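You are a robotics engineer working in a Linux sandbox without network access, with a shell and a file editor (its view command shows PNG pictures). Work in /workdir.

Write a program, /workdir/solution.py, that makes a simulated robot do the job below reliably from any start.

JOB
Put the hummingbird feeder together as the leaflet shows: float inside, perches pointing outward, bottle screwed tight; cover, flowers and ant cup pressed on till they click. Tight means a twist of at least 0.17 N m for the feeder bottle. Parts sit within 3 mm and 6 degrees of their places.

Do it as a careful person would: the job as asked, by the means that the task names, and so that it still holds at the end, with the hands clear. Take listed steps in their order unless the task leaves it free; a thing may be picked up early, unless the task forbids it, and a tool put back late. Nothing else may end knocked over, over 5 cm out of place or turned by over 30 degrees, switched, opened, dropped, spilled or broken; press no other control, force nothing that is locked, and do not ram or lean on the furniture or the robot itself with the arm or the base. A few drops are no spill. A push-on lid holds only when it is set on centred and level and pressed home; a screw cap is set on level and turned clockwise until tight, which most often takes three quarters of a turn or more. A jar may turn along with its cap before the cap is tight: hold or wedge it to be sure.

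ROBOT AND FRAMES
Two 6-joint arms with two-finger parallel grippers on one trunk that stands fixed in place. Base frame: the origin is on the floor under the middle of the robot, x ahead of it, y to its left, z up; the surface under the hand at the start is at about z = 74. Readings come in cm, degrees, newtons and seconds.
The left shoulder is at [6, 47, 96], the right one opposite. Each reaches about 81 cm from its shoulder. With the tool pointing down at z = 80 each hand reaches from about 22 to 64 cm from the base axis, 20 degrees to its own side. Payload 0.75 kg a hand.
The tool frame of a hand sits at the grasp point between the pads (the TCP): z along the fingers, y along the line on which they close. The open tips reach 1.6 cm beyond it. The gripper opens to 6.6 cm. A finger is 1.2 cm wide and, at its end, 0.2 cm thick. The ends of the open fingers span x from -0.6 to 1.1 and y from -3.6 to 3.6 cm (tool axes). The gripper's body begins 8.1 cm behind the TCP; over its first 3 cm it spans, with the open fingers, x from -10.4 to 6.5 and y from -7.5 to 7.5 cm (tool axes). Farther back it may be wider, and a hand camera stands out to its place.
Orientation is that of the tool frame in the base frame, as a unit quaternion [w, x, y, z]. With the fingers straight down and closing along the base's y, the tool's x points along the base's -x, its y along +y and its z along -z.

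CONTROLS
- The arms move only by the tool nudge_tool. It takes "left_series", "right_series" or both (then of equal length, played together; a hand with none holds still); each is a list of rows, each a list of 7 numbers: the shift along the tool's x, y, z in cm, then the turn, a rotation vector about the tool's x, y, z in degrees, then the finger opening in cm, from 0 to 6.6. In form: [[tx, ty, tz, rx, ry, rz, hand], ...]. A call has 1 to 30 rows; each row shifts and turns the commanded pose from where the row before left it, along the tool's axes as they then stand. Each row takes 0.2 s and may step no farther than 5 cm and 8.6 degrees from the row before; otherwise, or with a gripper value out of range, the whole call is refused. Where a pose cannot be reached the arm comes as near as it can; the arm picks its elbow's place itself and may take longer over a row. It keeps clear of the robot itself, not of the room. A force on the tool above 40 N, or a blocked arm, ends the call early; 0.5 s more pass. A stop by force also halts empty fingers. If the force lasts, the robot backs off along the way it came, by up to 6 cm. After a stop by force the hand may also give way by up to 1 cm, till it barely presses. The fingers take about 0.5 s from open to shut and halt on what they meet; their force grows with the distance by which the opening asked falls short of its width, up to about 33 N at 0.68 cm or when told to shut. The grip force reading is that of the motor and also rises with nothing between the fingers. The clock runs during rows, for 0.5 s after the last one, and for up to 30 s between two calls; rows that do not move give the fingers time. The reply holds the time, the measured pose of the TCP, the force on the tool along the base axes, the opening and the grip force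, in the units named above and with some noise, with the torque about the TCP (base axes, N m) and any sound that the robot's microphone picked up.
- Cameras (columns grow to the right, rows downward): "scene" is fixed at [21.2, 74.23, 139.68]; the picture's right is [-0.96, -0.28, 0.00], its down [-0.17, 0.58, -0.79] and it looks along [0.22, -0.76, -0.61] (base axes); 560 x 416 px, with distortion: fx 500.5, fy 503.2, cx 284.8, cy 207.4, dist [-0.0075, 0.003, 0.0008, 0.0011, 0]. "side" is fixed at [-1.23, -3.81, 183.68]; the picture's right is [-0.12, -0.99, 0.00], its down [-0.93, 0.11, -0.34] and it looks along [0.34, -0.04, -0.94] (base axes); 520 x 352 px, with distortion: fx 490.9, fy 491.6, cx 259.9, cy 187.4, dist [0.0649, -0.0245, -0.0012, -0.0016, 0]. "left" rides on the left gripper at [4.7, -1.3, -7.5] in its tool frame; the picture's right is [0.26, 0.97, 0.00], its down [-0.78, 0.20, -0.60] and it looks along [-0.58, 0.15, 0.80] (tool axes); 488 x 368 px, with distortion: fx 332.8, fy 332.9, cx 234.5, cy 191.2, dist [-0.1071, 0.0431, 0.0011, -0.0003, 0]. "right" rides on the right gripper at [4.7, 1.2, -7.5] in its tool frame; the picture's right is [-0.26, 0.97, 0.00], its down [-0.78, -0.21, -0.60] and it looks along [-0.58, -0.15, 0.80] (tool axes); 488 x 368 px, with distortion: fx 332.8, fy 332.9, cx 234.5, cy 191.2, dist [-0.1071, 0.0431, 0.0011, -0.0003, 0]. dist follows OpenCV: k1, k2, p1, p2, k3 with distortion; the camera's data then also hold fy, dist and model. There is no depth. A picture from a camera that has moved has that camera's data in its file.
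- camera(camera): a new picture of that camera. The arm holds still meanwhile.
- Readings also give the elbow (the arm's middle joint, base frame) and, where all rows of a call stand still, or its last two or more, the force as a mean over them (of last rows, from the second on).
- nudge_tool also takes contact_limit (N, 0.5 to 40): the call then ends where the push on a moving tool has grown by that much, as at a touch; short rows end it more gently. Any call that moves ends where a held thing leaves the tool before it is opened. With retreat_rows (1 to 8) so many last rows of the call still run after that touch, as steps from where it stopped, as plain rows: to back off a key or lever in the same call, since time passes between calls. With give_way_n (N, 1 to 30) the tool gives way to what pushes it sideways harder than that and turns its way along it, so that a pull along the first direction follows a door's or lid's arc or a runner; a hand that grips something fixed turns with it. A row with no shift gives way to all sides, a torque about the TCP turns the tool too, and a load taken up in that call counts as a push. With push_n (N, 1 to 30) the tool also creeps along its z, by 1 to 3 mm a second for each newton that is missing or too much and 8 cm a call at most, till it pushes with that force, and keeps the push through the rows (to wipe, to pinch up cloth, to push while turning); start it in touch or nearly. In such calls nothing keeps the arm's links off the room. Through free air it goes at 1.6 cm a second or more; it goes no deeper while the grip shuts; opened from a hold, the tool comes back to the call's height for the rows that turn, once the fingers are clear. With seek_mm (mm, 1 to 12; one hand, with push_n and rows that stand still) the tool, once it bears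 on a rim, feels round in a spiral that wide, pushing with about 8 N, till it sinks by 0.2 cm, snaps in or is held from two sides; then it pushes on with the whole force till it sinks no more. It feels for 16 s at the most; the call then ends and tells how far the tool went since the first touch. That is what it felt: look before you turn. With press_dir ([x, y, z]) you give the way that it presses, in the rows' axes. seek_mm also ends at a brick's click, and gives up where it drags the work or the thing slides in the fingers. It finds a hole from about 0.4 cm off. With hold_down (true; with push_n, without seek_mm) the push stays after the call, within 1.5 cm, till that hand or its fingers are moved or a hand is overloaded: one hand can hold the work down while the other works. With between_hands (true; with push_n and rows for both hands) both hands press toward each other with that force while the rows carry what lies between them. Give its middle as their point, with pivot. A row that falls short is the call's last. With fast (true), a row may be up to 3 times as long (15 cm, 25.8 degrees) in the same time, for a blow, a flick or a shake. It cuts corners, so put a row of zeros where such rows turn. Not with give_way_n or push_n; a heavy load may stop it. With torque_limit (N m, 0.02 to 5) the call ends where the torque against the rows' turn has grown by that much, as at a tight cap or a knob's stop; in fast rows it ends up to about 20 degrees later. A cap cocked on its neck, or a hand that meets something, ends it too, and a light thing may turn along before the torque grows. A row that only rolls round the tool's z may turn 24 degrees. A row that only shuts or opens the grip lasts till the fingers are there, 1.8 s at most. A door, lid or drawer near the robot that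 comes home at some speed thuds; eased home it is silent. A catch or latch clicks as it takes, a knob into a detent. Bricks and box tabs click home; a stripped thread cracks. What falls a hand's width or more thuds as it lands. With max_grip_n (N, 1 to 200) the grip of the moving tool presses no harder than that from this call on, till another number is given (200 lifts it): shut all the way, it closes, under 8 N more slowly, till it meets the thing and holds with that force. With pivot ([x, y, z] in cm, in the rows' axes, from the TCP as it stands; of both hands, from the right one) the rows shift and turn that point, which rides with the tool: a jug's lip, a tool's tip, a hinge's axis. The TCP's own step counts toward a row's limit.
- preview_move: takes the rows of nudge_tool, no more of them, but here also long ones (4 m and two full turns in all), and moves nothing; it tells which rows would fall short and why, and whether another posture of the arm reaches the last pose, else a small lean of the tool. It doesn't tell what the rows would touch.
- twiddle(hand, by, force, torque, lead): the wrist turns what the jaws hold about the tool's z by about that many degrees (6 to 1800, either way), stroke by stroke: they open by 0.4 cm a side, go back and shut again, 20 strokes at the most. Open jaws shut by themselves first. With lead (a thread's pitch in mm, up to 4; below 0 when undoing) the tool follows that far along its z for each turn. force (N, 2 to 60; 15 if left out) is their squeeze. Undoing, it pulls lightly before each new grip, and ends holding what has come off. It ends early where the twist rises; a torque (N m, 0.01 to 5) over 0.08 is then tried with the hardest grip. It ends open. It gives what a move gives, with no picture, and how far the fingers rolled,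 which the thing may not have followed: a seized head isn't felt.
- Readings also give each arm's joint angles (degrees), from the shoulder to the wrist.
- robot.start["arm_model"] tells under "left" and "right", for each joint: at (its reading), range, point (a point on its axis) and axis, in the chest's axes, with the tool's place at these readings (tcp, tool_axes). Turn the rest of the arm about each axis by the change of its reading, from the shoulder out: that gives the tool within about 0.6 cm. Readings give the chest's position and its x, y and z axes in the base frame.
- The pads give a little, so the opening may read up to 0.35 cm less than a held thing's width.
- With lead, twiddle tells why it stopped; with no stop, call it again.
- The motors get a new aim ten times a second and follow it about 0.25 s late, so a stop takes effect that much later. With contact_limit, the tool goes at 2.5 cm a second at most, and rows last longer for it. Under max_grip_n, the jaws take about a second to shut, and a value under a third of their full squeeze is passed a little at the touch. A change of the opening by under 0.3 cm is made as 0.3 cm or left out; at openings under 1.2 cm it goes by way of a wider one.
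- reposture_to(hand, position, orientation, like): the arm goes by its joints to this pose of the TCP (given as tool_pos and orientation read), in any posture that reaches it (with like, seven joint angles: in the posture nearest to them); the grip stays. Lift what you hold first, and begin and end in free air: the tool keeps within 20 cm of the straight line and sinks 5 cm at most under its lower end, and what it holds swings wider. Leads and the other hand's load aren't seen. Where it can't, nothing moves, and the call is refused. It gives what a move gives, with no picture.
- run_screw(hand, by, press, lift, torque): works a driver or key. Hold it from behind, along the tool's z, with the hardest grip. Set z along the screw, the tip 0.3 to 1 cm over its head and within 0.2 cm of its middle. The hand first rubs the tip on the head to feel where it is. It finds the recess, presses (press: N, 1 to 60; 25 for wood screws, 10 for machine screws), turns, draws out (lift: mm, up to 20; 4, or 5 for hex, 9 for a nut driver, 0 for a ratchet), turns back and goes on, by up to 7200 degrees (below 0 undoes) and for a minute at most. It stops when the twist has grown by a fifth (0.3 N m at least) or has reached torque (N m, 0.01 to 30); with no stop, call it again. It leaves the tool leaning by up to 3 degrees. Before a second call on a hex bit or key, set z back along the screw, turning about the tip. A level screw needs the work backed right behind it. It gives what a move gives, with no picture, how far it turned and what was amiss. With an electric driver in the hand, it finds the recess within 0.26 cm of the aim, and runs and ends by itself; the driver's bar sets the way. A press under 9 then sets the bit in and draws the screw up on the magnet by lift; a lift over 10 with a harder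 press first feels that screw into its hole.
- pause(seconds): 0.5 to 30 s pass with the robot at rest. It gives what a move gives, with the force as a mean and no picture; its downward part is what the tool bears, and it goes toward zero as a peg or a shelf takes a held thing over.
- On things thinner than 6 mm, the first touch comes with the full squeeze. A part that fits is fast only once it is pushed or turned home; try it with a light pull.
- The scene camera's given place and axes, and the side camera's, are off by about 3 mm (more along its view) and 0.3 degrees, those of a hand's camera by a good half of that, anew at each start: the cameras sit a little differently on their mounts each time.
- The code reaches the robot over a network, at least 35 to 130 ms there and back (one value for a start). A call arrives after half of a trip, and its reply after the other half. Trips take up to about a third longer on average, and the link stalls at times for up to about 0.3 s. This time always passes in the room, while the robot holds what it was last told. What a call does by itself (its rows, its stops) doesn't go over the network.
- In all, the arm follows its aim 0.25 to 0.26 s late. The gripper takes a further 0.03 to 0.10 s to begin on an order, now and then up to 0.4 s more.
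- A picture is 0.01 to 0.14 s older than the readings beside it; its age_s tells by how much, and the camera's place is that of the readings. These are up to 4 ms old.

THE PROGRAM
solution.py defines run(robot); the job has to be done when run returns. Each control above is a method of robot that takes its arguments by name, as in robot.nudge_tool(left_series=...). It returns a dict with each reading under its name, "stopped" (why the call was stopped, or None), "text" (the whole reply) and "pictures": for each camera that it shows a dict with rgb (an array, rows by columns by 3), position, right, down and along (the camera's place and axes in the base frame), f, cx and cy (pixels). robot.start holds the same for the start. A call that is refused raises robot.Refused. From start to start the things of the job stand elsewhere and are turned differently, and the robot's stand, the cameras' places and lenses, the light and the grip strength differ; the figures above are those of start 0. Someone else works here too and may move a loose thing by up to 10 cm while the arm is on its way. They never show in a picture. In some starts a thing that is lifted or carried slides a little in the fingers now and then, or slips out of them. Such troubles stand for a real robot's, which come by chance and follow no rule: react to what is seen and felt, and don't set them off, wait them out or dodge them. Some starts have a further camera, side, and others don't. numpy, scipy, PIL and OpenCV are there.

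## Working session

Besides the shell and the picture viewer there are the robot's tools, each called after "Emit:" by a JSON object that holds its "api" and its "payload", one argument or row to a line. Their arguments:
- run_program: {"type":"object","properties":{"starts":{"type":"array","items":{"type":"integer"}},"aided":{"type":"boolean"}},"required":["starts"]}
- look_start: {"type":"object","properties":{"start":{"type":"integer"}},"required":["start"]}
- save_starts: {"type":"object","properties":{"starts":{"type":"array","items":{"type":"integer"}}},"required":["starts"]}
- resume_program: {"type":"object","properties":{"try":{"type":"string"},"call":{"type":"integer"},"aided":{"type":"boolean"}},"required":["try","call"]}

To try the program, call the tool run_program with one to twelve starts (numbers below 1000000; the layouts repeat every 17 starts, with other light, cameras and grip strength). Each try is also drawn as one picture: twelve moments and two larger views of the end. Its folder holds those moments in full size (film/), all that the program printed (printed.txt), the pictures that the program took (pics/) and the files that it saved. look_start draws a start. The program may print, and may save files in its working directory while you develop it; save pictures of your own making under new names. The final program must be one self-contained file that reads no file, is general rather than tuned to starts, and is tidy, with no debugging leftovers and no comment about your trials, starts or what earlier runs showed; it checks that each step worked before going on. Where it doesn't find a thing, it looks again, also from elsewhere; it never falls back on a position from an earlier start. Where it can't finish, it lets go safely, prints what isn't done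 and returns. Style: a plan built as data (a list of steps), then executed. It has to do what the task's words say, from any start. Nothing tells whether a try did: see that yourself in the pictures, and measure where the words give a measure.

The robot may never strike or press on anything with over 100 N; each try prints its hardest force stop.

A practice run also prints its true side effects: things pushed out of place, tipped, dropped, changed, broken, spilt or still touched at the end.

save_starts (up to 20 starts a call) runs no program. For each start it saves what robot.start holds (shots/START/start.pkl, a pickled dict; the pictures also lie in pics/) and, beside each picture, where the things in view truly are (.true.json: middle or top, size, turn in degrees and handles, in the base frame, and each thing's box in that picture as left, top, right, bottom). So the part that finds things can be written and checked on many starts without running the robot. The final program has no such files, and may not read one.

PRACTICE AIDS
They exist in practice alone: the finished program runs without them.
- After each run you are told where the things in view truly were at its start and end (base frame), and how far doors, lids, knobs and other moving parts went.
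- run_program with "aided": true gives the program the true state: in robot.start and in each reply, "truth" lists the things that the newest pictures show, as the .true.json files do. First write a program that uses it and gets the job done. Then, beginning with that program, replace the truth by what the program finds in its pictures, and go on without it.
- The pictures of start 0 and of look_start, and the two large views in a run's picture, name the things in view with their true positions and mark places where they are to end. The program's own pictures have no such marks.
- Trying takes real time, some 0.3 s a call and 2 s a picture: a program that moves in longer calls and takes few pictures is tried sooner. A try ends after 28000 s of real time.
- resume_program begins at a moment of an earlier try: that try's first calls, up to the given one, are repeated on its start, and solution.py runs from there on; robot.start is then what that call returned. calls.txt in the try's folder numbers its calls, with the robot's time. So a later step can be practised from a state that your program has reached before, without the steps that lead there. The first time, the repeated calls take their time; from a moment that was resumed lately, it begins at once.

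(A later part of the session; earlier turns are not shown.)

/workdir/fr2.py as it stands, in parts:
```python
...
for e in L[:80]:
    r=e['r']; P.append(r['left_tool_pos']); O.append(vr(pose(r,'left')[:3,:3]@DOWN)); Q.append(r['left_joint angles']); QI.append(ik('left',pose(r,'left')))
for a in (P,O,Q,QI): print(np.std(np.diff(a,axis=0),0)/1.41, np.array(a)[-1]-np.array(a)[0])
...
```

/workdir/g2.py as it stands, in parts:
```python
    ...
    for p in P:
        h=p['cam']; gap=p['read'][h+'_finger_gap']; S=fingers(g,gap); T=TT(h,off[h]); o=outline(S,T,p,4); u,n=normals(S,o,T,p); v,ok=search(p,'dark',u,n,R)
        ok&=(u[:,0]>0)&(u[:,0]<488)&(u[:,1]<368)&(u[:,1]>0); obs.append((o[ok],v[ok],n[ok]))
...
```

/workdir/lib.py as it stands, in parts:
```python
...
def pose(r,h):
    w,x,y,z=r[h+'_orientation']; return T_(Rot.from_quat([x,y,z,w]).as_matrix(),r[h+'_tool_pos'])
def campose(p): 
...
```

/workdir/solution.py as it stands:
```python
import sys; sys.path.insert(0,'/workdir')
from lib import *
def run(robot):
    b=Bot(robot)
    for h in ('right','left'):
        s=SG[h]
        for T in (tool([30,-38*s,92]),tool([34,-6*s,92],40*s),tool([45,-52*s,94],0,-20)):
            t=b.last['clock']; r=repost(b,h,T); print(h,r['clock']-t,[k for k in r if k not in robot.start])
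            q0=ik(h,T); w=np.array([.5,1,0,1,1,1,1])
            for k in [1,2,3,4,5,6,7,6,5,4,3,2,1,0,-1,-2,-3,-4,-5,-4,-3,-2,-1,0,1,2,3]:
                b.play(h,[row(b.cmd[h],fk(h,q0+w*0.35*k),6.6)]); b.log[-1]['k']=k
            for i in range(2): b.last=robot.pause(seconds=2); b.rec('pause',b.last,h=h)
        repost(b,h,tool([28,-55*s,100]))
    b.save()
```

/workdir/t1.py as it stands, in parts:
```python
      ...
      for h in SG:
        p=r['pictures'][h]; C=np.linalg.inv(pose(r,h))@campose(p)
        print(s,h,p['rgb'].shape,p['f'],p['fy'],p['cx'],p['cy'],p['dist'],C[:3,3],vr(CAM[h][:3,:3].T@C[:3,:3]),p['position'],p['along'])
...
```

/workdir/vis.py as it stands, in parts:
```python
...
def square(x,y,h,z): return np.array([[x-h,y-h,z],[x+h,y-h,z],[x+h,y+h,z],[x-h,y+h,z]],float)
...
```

View /workdir/view/a.png

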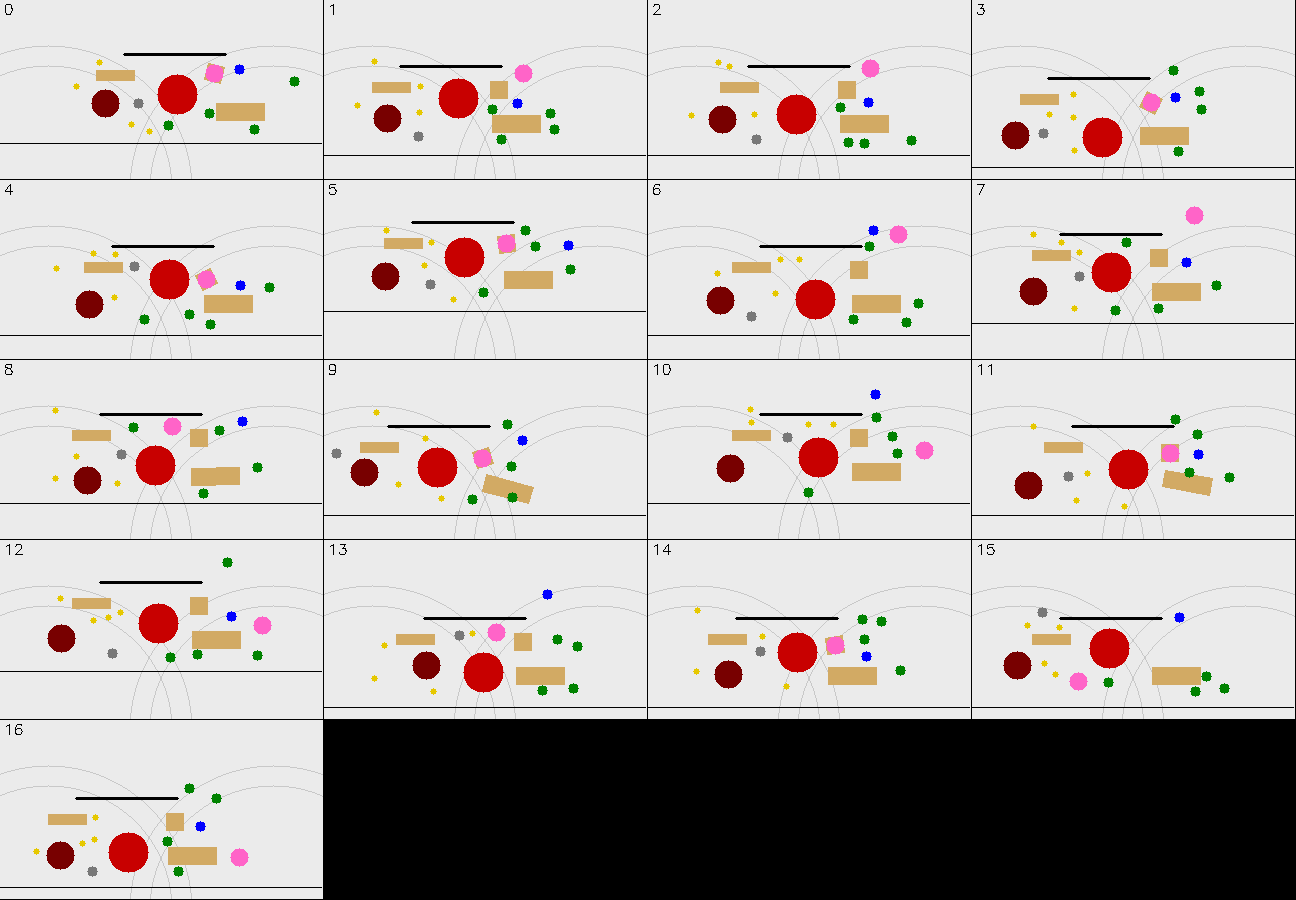

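```bash
cd /workdir; mkdir -p src
cat > build.sh <<'E'
#!/bin/sh
cd /workdir; python - <<'P'
import glob
open('feeder.py','w').write('\n\n\n'.join(open(f).read().strip('\n') for f in sorted(glob.glob('src/*.py')))+'\n')
P
python -c "import feeder" && wc -l feeder.py
E
chmod +x build.sh
cat > src/00_geometry.py <<'E'
"""Assembles the hummingbird feeder with two arms and their hand cameras.

Lengths are in cm, angles in degrees; poses are 4 x 4 matrices in the base frame.
"""
import itertools
from dataclasses import dataclass, field
from functools import cache

import cv2
import numpy as np
from scipy.spatial.transform import Rotation

X, Y, Z = np.eye(3)
TABLE = 74.0
OPEN = 6.6


class Trouble(Exception):
    """A move or a step did not work out."""


# ---------------------------------------------------------------- geometry

def norm(v):
    return np.linalg.norm(v, axis=-1)


def unit(v):
    return v / (norm(v)[..., None] + 1e-12)


def angle_between(a, b):
    return np.degrees(np.arccos(np.clip((unit(a) * unit(b)).sum(-1), -1, 1)))


def rot(vector):
    """The poses that turn by these rotation vectors."""
    vector = np.asarray(vector, float)
    poses = np.tile(np.eye(4), vector.shape[:-1] + (1, 1))
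    turned = Rotation.from_rotvec(np.radians(vector).reshape(-1, 3)).as_matrix()
    poses[..., :3, :3] = turned.reshape(vector.shape + (3,))
    return poses


def rotvec(poses):
    turned = Rotation.from_matrix(poses[..., :3, :3].reshape(-1, 3, 3))
    return np.degrees(turned.as_rotvec()).reshape(poses.shape[:-2] + (3,))


def turn(axis, angle):
    return rot(np.multiply.outer(angle, axis))


def shift(vector):
    vector = np.asarray(vector, float)
    poses = np.tile(np.eye(4), vector.shape[:-1] + (1, 1))
    poses[..., :3, 3] = vector
    return poses


def pose_from(axes, position):
    pose = shift(position)
    pose[:3, :3] = Rotation.from_matrix(np.transpose(axes)).as_matrix()
    return pose


def origin(pose):
    return pose[..., :3, 3]


def axis_of(pose):
    return pose[..., :3, 2]


def inv(pose):
    return np.linalg.inv(pose)


def apply(pose, points):
    return points @ np.swapaxes(pose[..., :3, :3], -1, -2) + pose[..., None, :3, 3]


def twisted(pose, twist):
    """The pose shifted by twist[:3] and turned about its origin by twist[3:]."""
    return shift(origin(pose) + twist[..., :3]) @ rot(twist[..., 3:]) @ shift(-origin(pose)) @ pose


def twist_to(pose, goal):
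    return np.concatenate([origin(goal) - origin(pose), rotvec(goal @ inv(pose))], -1)


def grid(*axes):
    return np.array(list(itertools.product(*axes)), float)


def box(xs, ys, zs):
    return grid(xs, ys, zs)


def lathe(*profile, sides=32):
    """Corner points of a round solid with this profile of (radius, height)."""
    around = np.linspace(0, 2 * np.pi, sides, endpoint=False)
    return np.vstack([np.c_[r * np.cos(around), r * np.sin(around), np.full(sides, z)] for r, z in profile])


def about_z(count):
    return turn(Z, np.arange(count) * 360 / count)


def around(solid, count):
    return list(apply(about_z(count), solid))


FACES = np.vstack([unit(lathe((1, -1), (1, 0), (1, 1), sides=16)), Z, -Z])


class Shape:
    """A union of convex solids, each given by its corner points."""

    def __init__(self, solids):
        self.solids = solids
        self.points = np.vstack(solids)
        self.support = np.array([(solid @ FACES.T).max(0) for solid in solids])
        self.low, self.high = self.points.min(0), self.points.max(0)
        self.centre = (self.low + self.high) / 2
        self.radius = norm(self.points - self.centre).max()

    def distance(self, points):
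        """Signed distance of the points; beyond a few cm only a lower bound."""
        distance = np.maximum(points - self.high, self.low - points).max(-1)
        near = distance < 5
        heights = points[near] @ FACES.T
        distance[near] = np.min([(heights - support).max(-1) for support in self.support], 0)
        return distance
E
cat > src/10_parts.py <<'E'
# ---------------------------------------------------------------- the parts

@dataclass(eq=False)
class Grip:
    """A place to pinch a part: the fingers close through `centre` along one of the `axes`."""
    centre: tuple
    axes: list
    width: float
    depth: float
    cost: float = 0.0


@dataclass(eq=False)
class Kind:
    """What a kind of thing looks like, how it can lie and how it can be held."""
    name: str
    colour: str
    solids: list
    count: int = 1
    symmetry: int = 0
    holes: list = field(default_factory=list)
    rests: list = field(default_factory=lambda: [np.eye(4)])
    grips: list = field(default_factory=list)
    bulk: list = None

    def __post_init__(self):
        self.looks = Shape(self.solids)
        self.bulk = Shape(self.bulk or self.solids)


ANY_WAY = list(about_z(12)[:6, :3, 0]) + list((turn(Z, 15) @ about_z(12))[:6, :3, 0])
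LUGS = around(box((5.7, 8.4), (-0.89, 0.89), (0, 1.8)), 4)

BASE = Kind(
    'base', 'red', [lathe((5.98, 0), (5.98, 2.6), sides=64)] + LUGS, symmetry=4,
    holes=around(np.array([[7.055, -0.445, 1.8], [7.945, -0.445, 1.8], [7.945, 0.445, 1.8], [7.055, 0.445, 1.8]]), 4),
    bulk=[lathe((5.9, 0), (5.9, 0.3)), lathe((0.2, 0), (0.2, 2.6))] + LUGS
    + around(box((5.6, 5.98), (-1.15, 1.15), (0, 2.6)), 16),
    grips=[Grip(5.8 * spot[:3, 0] + 1.7 * Z, [spot[:3, 0]], 0.4, 0.7)
           for spot in about_z(16) if abs(spot[0, 0] * spot[1, 0]) > 0.1])

FLOAT = Kind(
    'float', 'white', [lathe((2.1, 0), (2.1, 0.32)), lathe((0.725, 0.3), (0.725, 1.8))],
    holes=[lathe((0.41, 1.8), sides=24)],
    grips=[Grip((0, 0, 1.3), ANY_WAY, 1.45, 0.55)])

COVER = Kind(
    'cover', 'red', [lathe((6.2, 0.65), (6.2, 1.07), sides=64), lathe((1.8, 0.7), (1.8, 3.0)),
                     lathe((5.55, 0), (5.55, 0.7), sides=64)], symmetry=4,
    holes=around(lathe((0.414, 1.07), sides=24) + 4.3 * X, 4),
    grips=[Grip((0, 0, 2.3), ANY_WAY, 3.6, 0.7)])

FLOWER = Kind(
    'flower', 'yellow', [lathe((0.72, 0.92), (0.72, 2.4), sides=16), lathe((0.34, 0), (0.39, 0.1), (0.39, 1), sides=16)]
    + around(lathe((0.587, 2.15), (0.587, 2.5), sides=16) + 0.73 * X, 5), count=4, symmetry=5,
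    rests=[np.eye(4), turn(Y, 68) @ turn(Z, 36), turn(Y, 180)],
    grips=[Grip((0, 0, 2.3), list((turn(Z, 36 * np.arange(5)))[:, :3, 0]), 2.5, 0.6)])

PERCH = Kind(
    'perch', 'green', [box((-0.67, 0.67), (-0.67, 0.67), (-0.77, 0.77)), box((-0.38, 0.38), (-0.38, 0.38), (-2.32, 0)),
                       apply(shift(0.31 * Z) @ turn(Y, 90), lathe((0.2, 0), (0.2, 3.35), sides=8)),
                       apply(shift([3.35, 0, 0.31]) @ turn(X, 90), lathe((0.2, -1.5), (0.2, 1.5), sides=8))],
    count=4, symmetry=1,
    rests=[turn(Y, 38), turn(X, 180), turn(Y, -90), turn(Y, -17) @ turn(X, 90), turn(Y, -17) @ turn(X, -90)],
    grips=[Grip((0, 0, 0), [Y], 1.34, 0.5)])

BOTTLE = Kind(
    'bottle', 'pink', [lathe((1.4, 2.25), (2.35, 3.3), (2.6, 3.8), (2.6, 11.0), (2.4, 11.4), (1.55, 11.7))],
    bulk=[lathe((1.4, 2.25), (2.6, 3.6), (2.6, 11.2), (1.55, 11.8)), lathe((1.27, 0), (1.27, 2.3)),
          lathe((0.46, 11.7), (0.46, 12.7))],
    rests=[np.eye(4), turn(Y, 90)],
    grips=[Grip((0, 0, height), ANY_WAY, 5.2, 0.9) for height in (7.0, 8.5, 10.0)])

CUP = Kind(
    'ant cup', 'red', [lathe((2.3, 0), (2.3, 1.86))],
    bulk=[lathe((2.3, 0), (2.3, 1.86)), lathe((0.9, 0), (0.9, 3.8))],
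    grips=[Grip((0, 0, 1.1), ANY_WAY, 4.6, 0.6)])

PARTS = [BASE, FLOAT, COVER, FLOWER, PERCH, BOTTLE, CUP]


class Thing:
    """A thing in the room. Its place is kept relative to what holds it: a hand, a part, or nothing."""

    def __init__(self, kind, pose):
        self.kind, self.holder, self.place = kind, None, pose

    @property
    def pose(self):
        return self.place if self.holder is None else self.holder.pose @ self.place

    @pose.setter
    def pose(self, pose):
        self.place = pose if self.holder is None else inv(self.holder.pose) @ pose

    @property
    def centre(self):
        return apply(self.pose, self.kind.looks.centre)[0]

    def give_to(self, holder):
        pose, self.holder = self.pose, holder
        self.pose = pose

    def is_on(self, other):
        return self is other or self.holder is other or isinstance(self.holder, Thing) and self.holder.is_on(other)

    def distance(self, points):
        return self.kind.bulk.distance(apply(inv(self.pose), points))


def fixture(name, xs, ys, zs, pose=np.eye(4)):
    return Thing(Kind(name, None, [box(xs, ys, zs)]), pose)
E
cat > src/20_arm.py <<'E'
# ---------------------------------------------------------------- the arms

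LINKS = [(Z, (0, 0, 0)), (Y, (6, 0, 30)), (Y, (0, 0, 30)), (Z, (0, 0, 0)), (Y, (0, 0, 0)), (Z, (0, 0, 20))]
JOINT_LOW = np.array([-120, -70, 22, -165, 14, -168])
JOINT_HIGH = np.array([120, 66, 160, 165, 120, 168])
DOWN = turn(Y, 180)
PAD = np.array([0.28, 0, 1.55])
CALIBRATION_SPREAD = np.repeat([2.5, 2.5, 0.15, 0.2, 0.05], 3)


def finger(gap, side, z):
    """Cross-section of a finger at this z of the tool."""
    root = np.clip((PAD[2] - z) / 6.05, 0, 1)
    across = gap / 2 + np.array([0.25 * root, 0.25 + 2.45 * root])
    return grid(np.linspace(-0.3 - 0.75 * root, 0.87 + 1.25 * root, 3), side * across, [z])


HAND_BODY = np.vstack([
    grid((-3.5, -1, 1.5), np.linspace(-7.5, 7.5, 7), (-10.8, -8.1)),
    grid((3.8, 6.5), (-2.5, 0, 2.5), (-10, -6.5)),
    grid((-13.5, -11, -8.5, -6), (-2.4, 2.4), (-16, -12.5, -9)),
    grid((-4, 0, 4), (-4, 4), (-23, -20, -17, -14))])


@cache
def finger_points(gap):
    levels = (1.6, 1.2, 0.75, 0.25, -0.3, -1, -2, -3.2, -4.5, -6.2)
    return np.vstack([finger(gap, side, z) for side in (-1, 1) for z in levels])


class Arm:
    """One arm with its hand camera.

    Joint angles are always those that the motors read. `error` holds what separates them from the
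    truth: six joint offsets, the camera's shift and turn on its mount, and a shift of the shoulder.
    """

    def __init__(self, robot, hand):
        self.robot, self.hand = robot, hand
        self.side = 1 if hand == 'left' else -1
        self.shoulder = np.array([6, 47 * self.side, 96.0])
        self.mount = pose_from(np.array([[0.256 * self.side, 0.9666, 0], [-0.776, 0.205 * self.side, -0.5965],
                                         [-0.5765, 0.1525 * self.side, 0.8026]]), [4.7, -1.25 * self.side, -7.57])
        lens = robot.start['pictures'][hand]
        self.lens = np.array([[lens['f'], 0, lens['cx']], [0, lens['fy'], lens['cy']], [0, 0, 1]])
        self.picture_size = np.array(lens['rgb'].shape[1::-1])
        self.error = np.zeros(15)
        self.read(robot.start)
        self.opening = min(self.gap, OPEN)
        self.aim = self.q - np.mean(self.play(self.q), 0)

    # kinematics

    def chain(self, q):
        """The nominal frames of the six joints and of the tool."""
        frames = [shift(self.shoulder)]
        for (axis, link), angle in zip(LINKS, np.moveaxis(q, -1, 0)):
            frames.append(frames[-1] @ turn(axis, angle) @ shift(link))
        return frames

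    def angles(self, pose):
        """The nominal joint angles for a pose of the tool; NaN where it is out of reach."""
        wrist = origin(pose) - 20 * axis_of(pose) - self.shoulder
        upper, bend, span = np.hypot(6, 30), np.arctan2(6, 30), norm(wrist)
        with np.errstate(invalid='ignore'):
            lean = np.arctan2(norm(wrist[..., :2]), wrist[..., 2]) - np.arccos((36 + span ** 2) / (2 * upper * span))
            elbow = np.pi - np.arccos((upper ** 2 + 900 - span ** 2) / (60 * upper))
        arm = np.degrees([np.arctan2(wrist[..., 1], wrist[..., 0]), lean - bend, elbow + bend])
        hand = turn(Y, -np.nan_to_num(arm[1] + arm[2])) @ turn(Z, -arm[0]) @ pose
        rest = np.degrees([np.arctan2(hand[..., 1, 2], hand[..., 0, 2]), np.arccos(np.clip(hand[..., 2, 2], -1, 1)),
                           np.arctan2(hand[..., 2, 1], -hand[..., 2, 0])])
        return np.moveaxis(np.concatenate([arm, rest]), 0, -1)

    def tool(self, q):
        return shift(self.error[12:]) @ self.chain(q + self.error[:6])[-1]

    def solve(self, pose):
        """The readings at which the tool truly has this pose; NaN where it is out of reach."""
        q = self.angles(shift(-self.error[12:]) @ pose) - self.error[:6]
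        return np.where(((q > JOINT_LOW) & (q < JOINT_HIGH)).all(-1)[..., None], q, np.nan)

    @property
    def pose(self):
        return self.tool(self.q)

    @property
    def eye(self):
        """The camera's pose in the tool's frame."""
        return self.mount @ shift(self.error[6:9]) @ rot(self.error[9:12])

    def error_effects(self, q, point):
        """How each entry of `error` shifts and turns a point that rides with the camera."""
        frames = self.chain(q + self.error[:6])
        camera = frames[-1] @ self.eye
        hinges = [(frame[:3, :3] @ axis, origin(frame)) for frame, (axis, _) in zip(frames, LINKS)]
        hinges += [(axis, origin(camera)) for axis in camera[:3, :3].T]
        turns = [np.r_[np.radians(np.cross(axis, point - at)), axis] for axis, at in hinges]
        shifts = [np.r_[axis, 0, 0, 0] for axis in (*camera[:3, :3].T, X, Y, Z)]
        return np.array(turns[:6] + shifts[:3] + turns[6:] + shifts[3:]).T

    # motion

    @staticmethod
    def play(q):
        """How far each joint rests from its aim after rising and after falling: sag and friction."""
        reach = 30.6 * np.sin(np.radians(q[1] + 11.3)) + 30 * np.sin(np.radians(q[1] + q[2])) - 26
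        return (np.array([-0.16, 0.2 + 0.01 * reach, 0.0, -0.13, -0.25, -0.1]),
                np.array([0.16, 1.05 + 0.048 * reach, 0.7, 0.13, 0.26, 0.1]))

    def read(self, reply):
        w, x, y, z = reply[self.hand + '_orientation']
        tool = pose_from(Rotation.from_quat([x, y, z, w]).as_matrix().T, reply[self.hand + '_tool_pos'])
        self.q = self.angles(tool)
        self.gap = reply[self.hand + '_finger_gap']
        self.reply = reply

    def send(self, rows, **options):
        """Plays rows of six numbers with the present finger opening."""
        series = [[float(value) for value in (*row, self.opening)] for row in rows]
        self.read(self.robot.nudge_tool(**{self.hand + '_series': series}, **options))
        self.aim = np.clip(self.aim, *(self.q - self.play(self.q)[::-1]))
        return self.reply

    def follow(self, path, stride=3.5, **options):
        """Moves through the postures of a path, aiming past each by the play of the joints."""
        aims, at, heading = [self.aim], self.q, np.zeros(6)
        for q in path:
            moving = np.abs(q - at) > 0.03
            heading, at = np.where(moving, np.sign(q - at), heading), np.where(moving, q, at)
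            last, aim = aims[-1], np.where(moving, q - np.where(heading > 0, *self.play(q)), aims[-1])
            travel = twist_to(*self.chain(np.array([last, aim]))[-1])
            count = max(norm(travel[:3]) / stride, norm(travel[3:]) / 7, np.abs(aim - last).max() / 8)
            aims += list(np.linspace(last, aim, int(count) + 2)[1:])
        poses = self.chain(np.array(aims))[-1]
        steps = inv(poses[:-1]) @ poses[1:]
        rows = np.c_[origin(steps), rotvec(steps)]
        for first in range(0, len(rows), 30):
            self.aim = aims[min(first + 30, len(rows))]
            reply = self.send(rows[first:first + 30], **options)
            if reply['stopped'] or any('out of reach' in key for key in reply):
                self.aim = self.q - np.mean(self.play(self.q), 0)
                raise Trouble(f"the {self.hand} arm was stopped: {reply['stopped'] or 'out of reach'}")
        self.aim = np.where(heading != 0, self.q - np.where(heading > 0, *self.play(self.q)), self.aim)

    def line(self, start, goal, step=1.0):
        """Postures along the straight way of the tool between two poses."""
        travel = twist_to(start, goal)
        count = int(max(norm(travel[:3]) / step, norm(travel[3:]) / 4)) + 1
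        return self.solve(twisted(start, np.outer(np.arange(1, count + 1) / count, travel)))

    def slide(self, goal, step=1.0):
        path = self.line(self.pose, goal, step)
        if np.isnan(path).any():
            raise Trouble(f'the {self.hand} arm cannot reach that far')
        self.follow(path)

    def settle(self, goal, tolerance=0.06):
        """Corrects the tool's pose by its readings until it is where it should be."""
        for _ in range(4):
            miss = twist_to(self.pose, goal)
            if norm(miss[:3]) < tolerance and norm(miss[3:]) < 10 * tolerance:
                return
            self.slide(goal)

    def grip(self, opening, force=200):
        self.opening = float(np.clip(opening, 0, OPEN))
        self.send(np.zeros((1, 6)), max_grip_n=force)
E
./build.sh; python - <<'E'
import sys; sys.path.insert(0,'/workdir')
from feeder import *
import pickle,time
class R: start=pickle.load(open('/workdir/shots/0/start.pkl','rb'))
for h in ('left','right'):
    a=Arm(R,h); print(a.q,R.start[h+'_joint angles'],origin(a.pose),a.solve(a.pose))
    t=time.time(); 
    for i in range(100): a.pose
    print((time.time()-t)*10,'ms'); Q=a.q+np.random.randn(5000,6); t=time.time(); T=a.tool(Q); print(time.time()-t, np.abs(a.solve(T)-Q).max(), time.time()-t)
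import scipy; print(scipy.__version__,np.__version__,cv2.__version__)
E
```

```text
417 feeder.py
[-62.03141431  26.69772838  49.68725468   0.18111457 104.43052392
 -61.75834494] [62.0, 26.9, 0.0, 49.4, -0.1, 104.6, 61.7] [ 28.43   4.89 107.17] [-62.03141431  26.69772838  49.68725468   0.18111457 104.43052392
 -61.75834494]
0.0845026969909668 ms
0.008074760437011719 1.9184653865522705e-13 0.010452747344970703
[20.9966826   7.69215945 85.66910041  0.17981764 87.4288613  20.87278586] [21.0, 7.8, 0.0, 85.6, 0.2, 87.5, 20.8] [ 42.98 -32.74 103.17] [20.9966826   7.69215945 85.66910041  0.17981764 87.4288613  20.87278586]
0.08550405502319336 ms
0.006667137145996094 9.947598300641403e-14 0.008864402770996094
1.16.1 2.3.5 4.12.0
```

```bash
cd /workdir; cat > src/30_vision.py <<'E'
# ---------------------------------------------------------------- pictures

CONTRAST = {'red': (1, -0.6, -0.4), 'pink': (1, -0.6, -0.4), 'green': (-0.5, 1, -0.5), 'yellow': (0.5, 0.5, -1),
            'white': (1 / 3, 1 / 3, 1 / 3), 'dark': (-1 / 3, -1 / 3, -1 / 3)}
RESTING = np.array([1.5, 1.5, 0.03, 0.2, 0.2, 15])
LOOSE = np.array([1.5, 1.5, 1.5, 8, 8, 15])


def has_colour(pixels, colour):
    red, green, blue = np.moveaxis(pixels, -1, 0)
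    level = np.maximum(np.maximum(red, green), blue) + 12
    warm, cool = (red - green) / level, (green - blue) / level
    if colour == 'red':
        return (warm > 0.3) & (cool < 0.15)
    if colour == 'pink':
        return (warm > 0.08) & (cool < 0.06)
    if colour == 'green':
        return (warm < -0.15) & (cool > 0.08)
    if colour == 'yellow':
        return (warm > 0) & (warm < 0.42) & (cool > 0.36)
    return (warm > 0) & (warm + cool > 0.2) & (cool > 0.1) & (cool < 0.42)


def sample(image, spots):
    spots = spots.astype(np.float32)
    return cv2.remap(image, spots[..., 0], spots[..., 1], cv2.INTER_LINEAR, borderMode=cv2.BORDER_REPLICATE)


def project(lens, points):
    """Pixels of points given in the camera's frame."""
    return points[..., :2] / np.maximum(points[..., 2:], 0.5) * lens[[0, 1], [0, 1]] + lens[:2, 2]


def silhouette(lens, size, pose, solids):
    """The pixels covered by solids that have this pose in the camera's frame."""
    mask = np.zeros(size[::-1], np.uint8)
    for solid in solids:
        corners = np.clip(project(lens, apply(pose, solid)), -4000, 4000)
        cv2.fillConvexPoly(mask, cv2.convexHull(np.int32(np.round(corners * 16))), 1, shift=4)
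    return mask


def grown(mask, pixels):
    return cv2.dilate(mask, cv2.getStructuringElement(cv2.MORPH_ELLIPSE, (2 * pixels + 1,) * 2))


def finger_mask(arm, gap):
    fingers = [np.vstack([finger(gap, side, z) for z in (PAD[2], -4.5, -6.2)]) for side in (-1, 1)]
    bumps = [box((0, 2.6), side * (gap / 2 + np.array([0, 2.2])), (-6.2, -4.4)) for side in (-1, 1)]
    return grown(silhouette(arm.lens, arm.picture_size, inv(arm.eye), fingers + bumps), 5)


class View:
    """A picture of a hand camera, freed of distortion and colour cast."""

    def __init__(self, arm, data):
        self.arm, self.lens, self.size = arm, arm.lens, arm.picture_size
        camera = pose_from([data['right'], data['down'], data['along']], data['position'])
        self.q = arm.angles(camera @ inv(arm.mount))
        maps = cv2.initUndistortRectifyMap(self.lens, np.array(data['dist'], float), None, self.lens,
                                           tuple(map(int, self.size)), cv2.CV_32FC1)
        image = cv2.remap(cv2.GaussianBlur(data['rgb'].astype(np.float32), (0, 0), 0.6), *maps, cv2.INTER_LINEAR)
        self.blocked = finger_mask(arm, arm.gap)
        self.blocked[:3] = self.blocked[-3:] = self.blocked[:, :3] = self.blocked[:, -3:] = 1
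        pixels = image[::3, ::3][self.blocked[::3, ::3] == 0]
        grey = pixels[(np.ptp(pixels, axis=1) < 0.25 * pixels.max(1)) & (np.abs(pixels.mean(1) - 120) < 90)]
        cast = np.median(grey / grey.mean(1, keepdims=True), axis=0) if len(grey) > 200 else 1
        self.image = image / np.float32(cast)

    @property
    def camera(self):
        return self.arm.tool(self.q) @ self.arm.eye

    def pixels(self, points):
        return project(self.lens, apply(inv(self.camera), points))

    def on_level(self, pixels, height):
        """Where the rays through these pixels meet a level plane."""
        camera = self.camera
        rays = np.concatenate([pixels, np.ones_like(pixels[..., :1])], -1) @ inv(self.lens).T @ camera[:3, :3].T
        return origin(camera) + rays * ((height - camera[2, 3]) / np.minimum(rays[..., 2], -1e-3))[..., None]

    def covered(self, pose, solids):
        return silhouette(self.lens, self.size, inv(self.camera) @ pose, solids)

    def hiding(self, things, margin=3):
        """The pixels taken up by the fingers and these things."""
        mask = np.zeros_like(self.blocked)
        for thing in things:
            mask |= self.covered(thing.pose, thing.kind.bulk.solids)
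        return grown(mask, margin) | self.blocked

    def outline(self, pose, solids):
        """Points along the outline of the solids, in the camera's frame, with their outward normals in the picture."""
        pose, points, normals = inv(self.camera) @ pose, [], []
        for solid in solids:
            corners = apply(pose, solid)
            pixels = project(self.lens, corners)
            order = cv2.convexHull(pixels.astype(np.float32), returnPoints=False).ravel()
            order = np.r_[order, order[0]]
            sides = np.diff(pixels[order], axis=0)
            lengths = np.r_[0, np.cumsum(norm(sides))]
            marks = np.arange(1, lengths[-1], max(2.5, lengths[-1] / 400))
            points.append(np.transpose([np.interp(marks, lengths, values) for values in corners[order].T]))
            normals.append(unit(sides[:, ::-1] * [1, -1])[np.searchsorted(lengths, marks) - 1])
        points, normals = np.vstack(points), np.vstack(normals)
        if not len(points):
            return points, normals
        beyond = (project(self.lens, points) + 2 * normals)[:, None]
        keep = sample(silhouette(self.lens, self.size, pose, solids), beyond)[:, 0] == 0
        return points[keep], normals[keep]

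    def edges(self, pixels, normals, colour, reach):
        """How far outward from each pixel the colour ends, and whether such an edge is there."""
        steps = np.arange(-reach - 3, reach + 3.1, 0.5)
        strip = sample(self.image, pixels[:, None] + normals[:, None] * steps[:, None])
        level = strip @ np.float32(CONTRAST[colour])
        drop = level[:, 4:-8] - level[:, 8:-4]
        if colour == 'dark':
            drop *= level[:, 2:-10] > 0.65 * level[:, 10:-2]
        elif colour == 'white':
            drop = np.abs(drop)
        else:
            inside = has_colour(strip, colour)
            drop *= (inside[:, 2:-10] | inside[:, 4:-8]) & ~(inside[:, 10:-2] & inside[:, 12:])
        steps = steps[6:-6]
        best = np.clip((drop * np.exp(-0.5 * (steps / reach) ** 2)).argmax(1), 1, len(steps) - 2)
        rows = np.arange(len(best))
        before, at, after = (np.abs(level[rows, best + k + 5] - level[rows, best + k + 7]) for k in (-1, 0, 1))
        fine = np.clip(0.5 * (before - after) / np.minimum(before - 2 * at + after, -1e-6), -1.5, 1.5)
        return steps[best] + 0.5 * fine, drop[rows, best] > 3

    def misfit(self, kind, pose, hidden, reach):
        """The picture's edges against a model: how they move with its pose, their offsets and which were found."""
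        camera, result = self.camera, [np.zeros((0, 8))]
        for colour, solids in ((kind.colour, kind.solids), ('dark', kind.holes)):
            points, normals = self.outline(pose, solids) if solids else ([], [])
            if not len(points):
                continue
            pixels = project(self.lens, points)
            offsets, found = self.edges(pixels, normals, colour, reach)
            free = sample(hidden, np.stack([pixels, pixels + normals * (offsets * found)[:, None]], 1)).max(1) == 0
            slope = np.c_[normals, -(normals * points[:, :2]).sum(1) / points[:, 2]] * self.lens[0, 0] / points[:, 2:]
            slope = slope @ camera[:3, :3].T
            lever = np.radians(np.cross(apply(camera, points) - origin(pose), slope))
            result.append(np.c_[slope, lever, offsets, found][free])
        return np.vstack(result)


@dataclass
class Match:
    """A fitted pose, how firmly the edges fix it, and the share and number of edge points that agree."""
    pose: np.ndarray
    firmness: np.ndarray
    share: float
    points: int


def fit(sights, kind, pose, spread, reaches=(8, 5, 3, 2, 2), axes=np.eye(3)):
    """Fits a model to the edges in (view, hidden pixels) pairs; `spread` tells how far it may stray."""
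    start, both = pose, np.kron(np.eye(2), axes)
    prior = both @ np.diag(1 / np.square(spread)) @ both.T
    for reach in reaches:
        rows = np.vstack([view.misfit(kind, pose, hidden, reach) for view, hidden in sights])
        slopes, offsets, found, step = rows[:, :6], rows[:, 6], rows[:, 7], np.zeros(6)
        for _ in range(4):
            weights = found / (1 + ((offsets - slopes @ step) / max(reach / 3, 0.6)) ** 2) / max(reach / 3, 1) ** 2
            firmness = (slopes.T * weights) @ slopes
            step = np.linalg.solve(firmness + prior, (slopes.T * weights) @ offsets - prior @ twist_to(start, pose))
        pose = twisted(pose, step)
    agree = int((found * (np.abs(offsets - slopes @ step) < 1.2)).sum())
    return Match(pose, firmness, agree / max(len(rows), 1), agree)
E
cat > src/40_calibration.py <<'E'
# ---------------------------------------------------------------- calibration

class Calibration:
    """Finds the arms' errors from sightings of things that rest level on the table.

    A stay is a thing's pose for as long as nothing moves it; all its sightings must agree.
    """
    LEVEL = np.diag(1 / np.array([50, 50, 0.03, 0.15, 0.15, 500]))
    NOISE = np.diag(np.square([0.02, 0.02, 0.03, 0.1, 0.1, 0.1]))

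    def __init__(self, arms):
        self.arms, self.stays, self.sightings = arms, [], []

    def begin_stay(self, pose):
        self.stays.append(pose)

    def add(self, view, match):
        axes = np.kron(np.eye(2), view.camera[:3, :3])
        scatter = axes.T @ np.linalg.inv(match.firmness + 1e-3 * np.eye(6)) @ axes + self.NOISE
        weight = np.linalg.inv(np.linalg.cholesky(scatter))
        self.sightings.append((view.arm, view.q, inv(view.camera) @ match.pose, weight, len(self.stays) - 1))
        for _ in range(4):
            self.improve()

    def improve(self):
        """One Gauss-Newton step on the errors of both arms and on all stays."""
        size = 30 + 6 * len(self.stays)
        normal, pull = np.zeros((size, size)), np.zeros(size)

        def demand(columns, slopes, misses):
            normal[np.ix_(columns, columns)] += slopes.T @ slopes
            pull[columns] -= slopes.T @ misses

        for index, arm in enumerate(self.arms):
            demand(15 * index + np.arange(15), np.diag(1 / CALIBRATION_SPREAD), arm.error / CALIBRATION_SPREAD)
        for index, stay in enumerate(self.stays):
            misses = np.r_[0, 0, stay[2, 3] - TABLE, np.degrees(np.cross(Z, axis_of(stay)))]
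            demand(30 + 6 * index + np.arange(6), self.LEVEL, self.LEVEL @ misses)
        for arm, q, seen, weight, index in self.sightings:
            camera = arm.tool(q) @ arm.eye
            weight = weight @ np.kron(np.eye(2), camera[:3, :3].T)
            misses = weight @ twist_to(self.stays[index], camera @ seen)
            slopes = weight @ np.c_[arm.error_effects(q, origin(camera @ seen)), -np.eye(6)]
            trust = 1 / np.sqrt(np.hypot(1, norm(misses) / 5))
            demand(np.r_[15 * self.arms.index(arm) + np.arange(15), 30 + 6 * index + np.arange(6)],
                   trust * slopes, trust * misses)
        step = np.linalg.solve(normal, pull)
        for index, arm in enumerate(self.arms):
            arm.error = arm.error + step[15 * index:15 * index + 15]
        self.stays = [twisted(stay, twist) for stay, twist in zip(self.stays, step[30:].reshape(-1, 6))]
E
cat > src/50_room.py <<'E'
# ---------------------------------------------------------------- the room and moving through it

class Room:
    """Everything the hands can run into, and safe ways between those things."""

    def __init__(self, robot):
        self.arms = [Arm(robot, 'left'), Arm(robot, 'right')]
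        self.things = []
        self.furniture = [fixture('table', (-50, 150), (-150, 150), (0, TABLE)),
                          fixture('platform', (-30, 18.5), (-64, 64), (0, 83.6))]
        self.random = np.random.default_rng(0)

    def load(self, arm):
        return [thing for thing in self.things if thing.is_on(arm)]

    def obstacles(self, *spared):
        return self.furniture + [thing for thing in self.things if not any(thing.is_on(one) for one in spared)]

    def load_points(self, root):
        """Points on a thing, or a hand's load, with all that is fixed to it, in the root's frame."""
        points = [apply(inv(root.pose) @ thing.pose, thing.kind.bulk.points[::1 + len(thing.kind.bulk.points) // 120])
                  for thing in self.things if thing.is_on(root)]
        return np.vstack([np.zeros((0, 3))] + points)

    @staticmethod
    def room_for(points, obstacles):
        """The least distance from each set of points to the obstacles."""
        return np.min([obstacle.distance(points).min(-1, initial=99) for obstacle in obstacles], 0)

    def clearance(self, arm, postures, gap, obstacles, load=np.zeros((0, 3))):
        """The free room round the arm in each posture; its bulky links count as a little larger."""
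        frames = arm.chain(postures + arm.error[:6])
        forearm = np.moveaxis(np.linspace(origin(frames[2]), origin(frames[3]), 8), 0, -2)
        tips = apply(frames[-1], np.vstack([finger_points(round(gap, 1)), load]))
        return np.minimum(self.room_for(tips, obstacles),
                          np.minimum(self.room_for(apply(frames[-1], HAND_BODY), obstacles) - 0.6,
                                     self.room_for(forearm, obstacles) - 5))

    def route(self, arm, goal):
        """Postures that lead to the goal: out of the tight spot, across as low as is safe, and in again."""
        obstacles, load = self.obstacles(arm), self.load_points(arm)
        ends = np.array([arm.q, goal])
        margin = min(1.3, *self.clearance(arm, ends, arm.gap, obstacles, load) - 0.15)
        tools = arm.tool(ends)
        inward = unit((arm.shoulder - origin(tools)) * [1, 1, 0])

        def free(a, b, margin):
            postures = np.linspace(a, b, int(np.abs(a - b) @ [0.7, 0.7, 0.6, 0.3, 0.3, 0.15]) + 2)
            return all(self.clearance(arm, part, arm.gap, obstacles, load).min() > margin
                       for part in (postures[2::4], postures) if len(part))

        @cache
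        def via(end, rise, back):
            height = max(origin(tools)[:, 2].min() + rise - tools[end, 2, 3], 0)
            posture = arm.solve(shift(height * Z + back * inward[end]) @ tools[end]) if height or back else ends[end]
            return posture if not np.isnan(posture).any() and free(ends[end], posture, margin) else None

        if norm(np.diff(origin(tools), axis=0))[0] < 8 and free(*ends, margin):
            return [goal]
        ways = grid((0, 1.5, 3, 5, 8, 12, 17, 23, 30), (0, 3, 8, 16), (0, 3, 8, 16))
        for wanted in (1.3, margin):
            for rise, out, back in ways[np.argsort(ways @ [1, 0.6, 0.6], kind='stable')]:
                first, second = via(0, rise, out), via(1, rise, back)
                if first is not None and second is not None and free(first, second, wanted):
                    return [first, first, second, second, goal]
        raise Trouble(f'the {arm.hand} arm has no free way')

    def go(self, arm, goal):
        arm.follow(self.route(arm, goal))

    def park(self, arm):
        goal = arm.solve(shift([30, 55 * arm.side, 102]) @ DOWN)
        if norm(arm.q - goal) > 6:
            self.go(arm, goal)

    def use(self, arm):
        """Gets the other arm out of the way."""
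        self.park(next(other for other in self.arms if other is not arm))

    def viewpoint(self, arm, points, distances, unlike=(), slant=45):
        """A nearby free posture from which the camera sees the points, other than the given postures."""
        count, centre = 4000, points.mean(0)
        tools = rot(self.random.normal(0, 18, (count, 3)) * [1, 1, 0]) @ turn(Z, self.random.uniform(0, 360, count)) @ DOWN
        spots = np.c_[self.random.uniform(0.15, 0.85, (count, 2)) * arm.picture_size, np.ones(count)]
        rays = unit(np.einsum('nij,nj->ni', (tools @ arm.eye)[:, :3, :3], spots @ inv(arm.lens).T))
        tools = shift(centre - rays * self.random.uniform(*distances, (count, 1)) - origin(tools @ arm.eye)) @ tools
        postures = arm.solve(tools)
        hidden = finger_mask(arm, arm.gap)
        for thing in self.load(arm):
            hidden |= silhouette(arm.lens, arm.picture_size, inv(arm.pose @ arm.eye) @ thing.pose, thing.kind.bulk.solids)
        hidden[:8] = hidden[-8:] = hidden[:, :8] = hidden[:, -8:] = 1
        unseen = sample(hidden, project(arm.lens, apply(inv(tools @ arm.eye), points))).mean(1)
        cost = 12 * unseen + np.maximum(angle_between(rays, -Z) - slant, 0) / 5 + norm(postures - arm.q) / 120
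        if len(unlike):
            cost -= np.minimum(norm((postures[:, None] - unlike) * [1, 1.5, 1.5, 1, 1, 0.5]).min(1), 90) / 25
        obstacles, load = self.obstacles(arm), self.load_points(arm)
        order = np.argsort(cost)[:min(np.isfinite(cost).sum(), 600)]
        for chunk in np.array_split(order, 30):
            free = chunk[self.clearance(arm, postures[chunk], arm.gap, obstacles, load) > 2]
            if len(free):
                return postures[free[0]]
        raise Trouble(f'the {arm.hand} arm has nowhere to look from')

    def photograph(self, arm):
        return View(arm, arm.robot.camera(camera=arm.hand)['pictures'][arm.hand])
E
./build.sh
cat > cov.py <<'E'
from feeder import *
import pickle
class R: start=pickle.load(open('/workdir/shots/0/start.pkl','rb'))
room=Room(R)
def sweep(arm):
    s=arm.side
    near=[shift([24,y*s,99])@turn(Y,14)@DOWN for y in (7,24,41,58)]
    far=[shift([42,y*s,100])@turn(Z,-s*yaw)@turn(Y,-4)@DOWN for y,yaw in ((58,0),(41,0),(25,0),(10,8))]
    return near+far
G=grid(np.arange(85,10,-.5),np.arange(75,-75,-.5),[75]); cnt=np.zeros(len(G)); best=np.full(len(G),99.)
for arm in room.arms:
    m=finger_mask(arm,6.6); m[:10]=m[-10:]=m[:,:10]=m[:,-10:]=1; m=grown(m,12)
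    for T in sweep(arm):
        print(arm.solve(T).round(0)); C=T@arm.eye; P=apply(inv(C),G); u=project(arm.lens,P).round().astype(int)
        ok=m[np.clip(u[:,1],0,367),np.clip(u[:,0],0,487)]==0; cnt+=ok&(norm(P)<52); best=np.where(ok,np.minimum(best,norm(P)),best)
im=np.vstack([cv2.applyColorMap(np.uint8(np.clip(cnt*50,0,255)).reshape(150,300),cv2.COLORMAP_JET),cv2.applyColorMap(np.uint8(np.clip((best-30)*10,0,255)).reshape(150,300),cv2.COLORMAP_JET)])
cv2.imwrite('view/a.png',cv2.resize(im,None,fx=1.5,fy=1.5,interpolation=0))
E
python cov.py
```

```text
750 feeder.py
[-60.  21.  76. -12.  90. -60.]
[-45.  -5. 110. -10.  85. -43.]
[-15. -21. 126.  -4.  89. -14.]
[ 26. -18. 123.   6.  87.  25.]
[ 18.   2. 100.  -1.  75.  18.]
[-10.  -0. 102.   1.  74. -10.]
[-32.  10.  88.   2.  78. -33.]
[-47.  31.  57.   3.  89. -39.]
[60. 21. 76. 12. 90. 60.]
[ 45.  -5. 110.  10.  85.  43.]
[ 15. -21. 126.   4.  89.  14.]
[-26. -18. 123.  -6.  87. -25.]
[-18.   2. 100.   1.  75. -18.]
[ 10.  -0. 102.  -1.  74.  10.]
[32. 10. 88. -2. 78. 33.]
[47. 31. 57. -3. 89. 39.]
```

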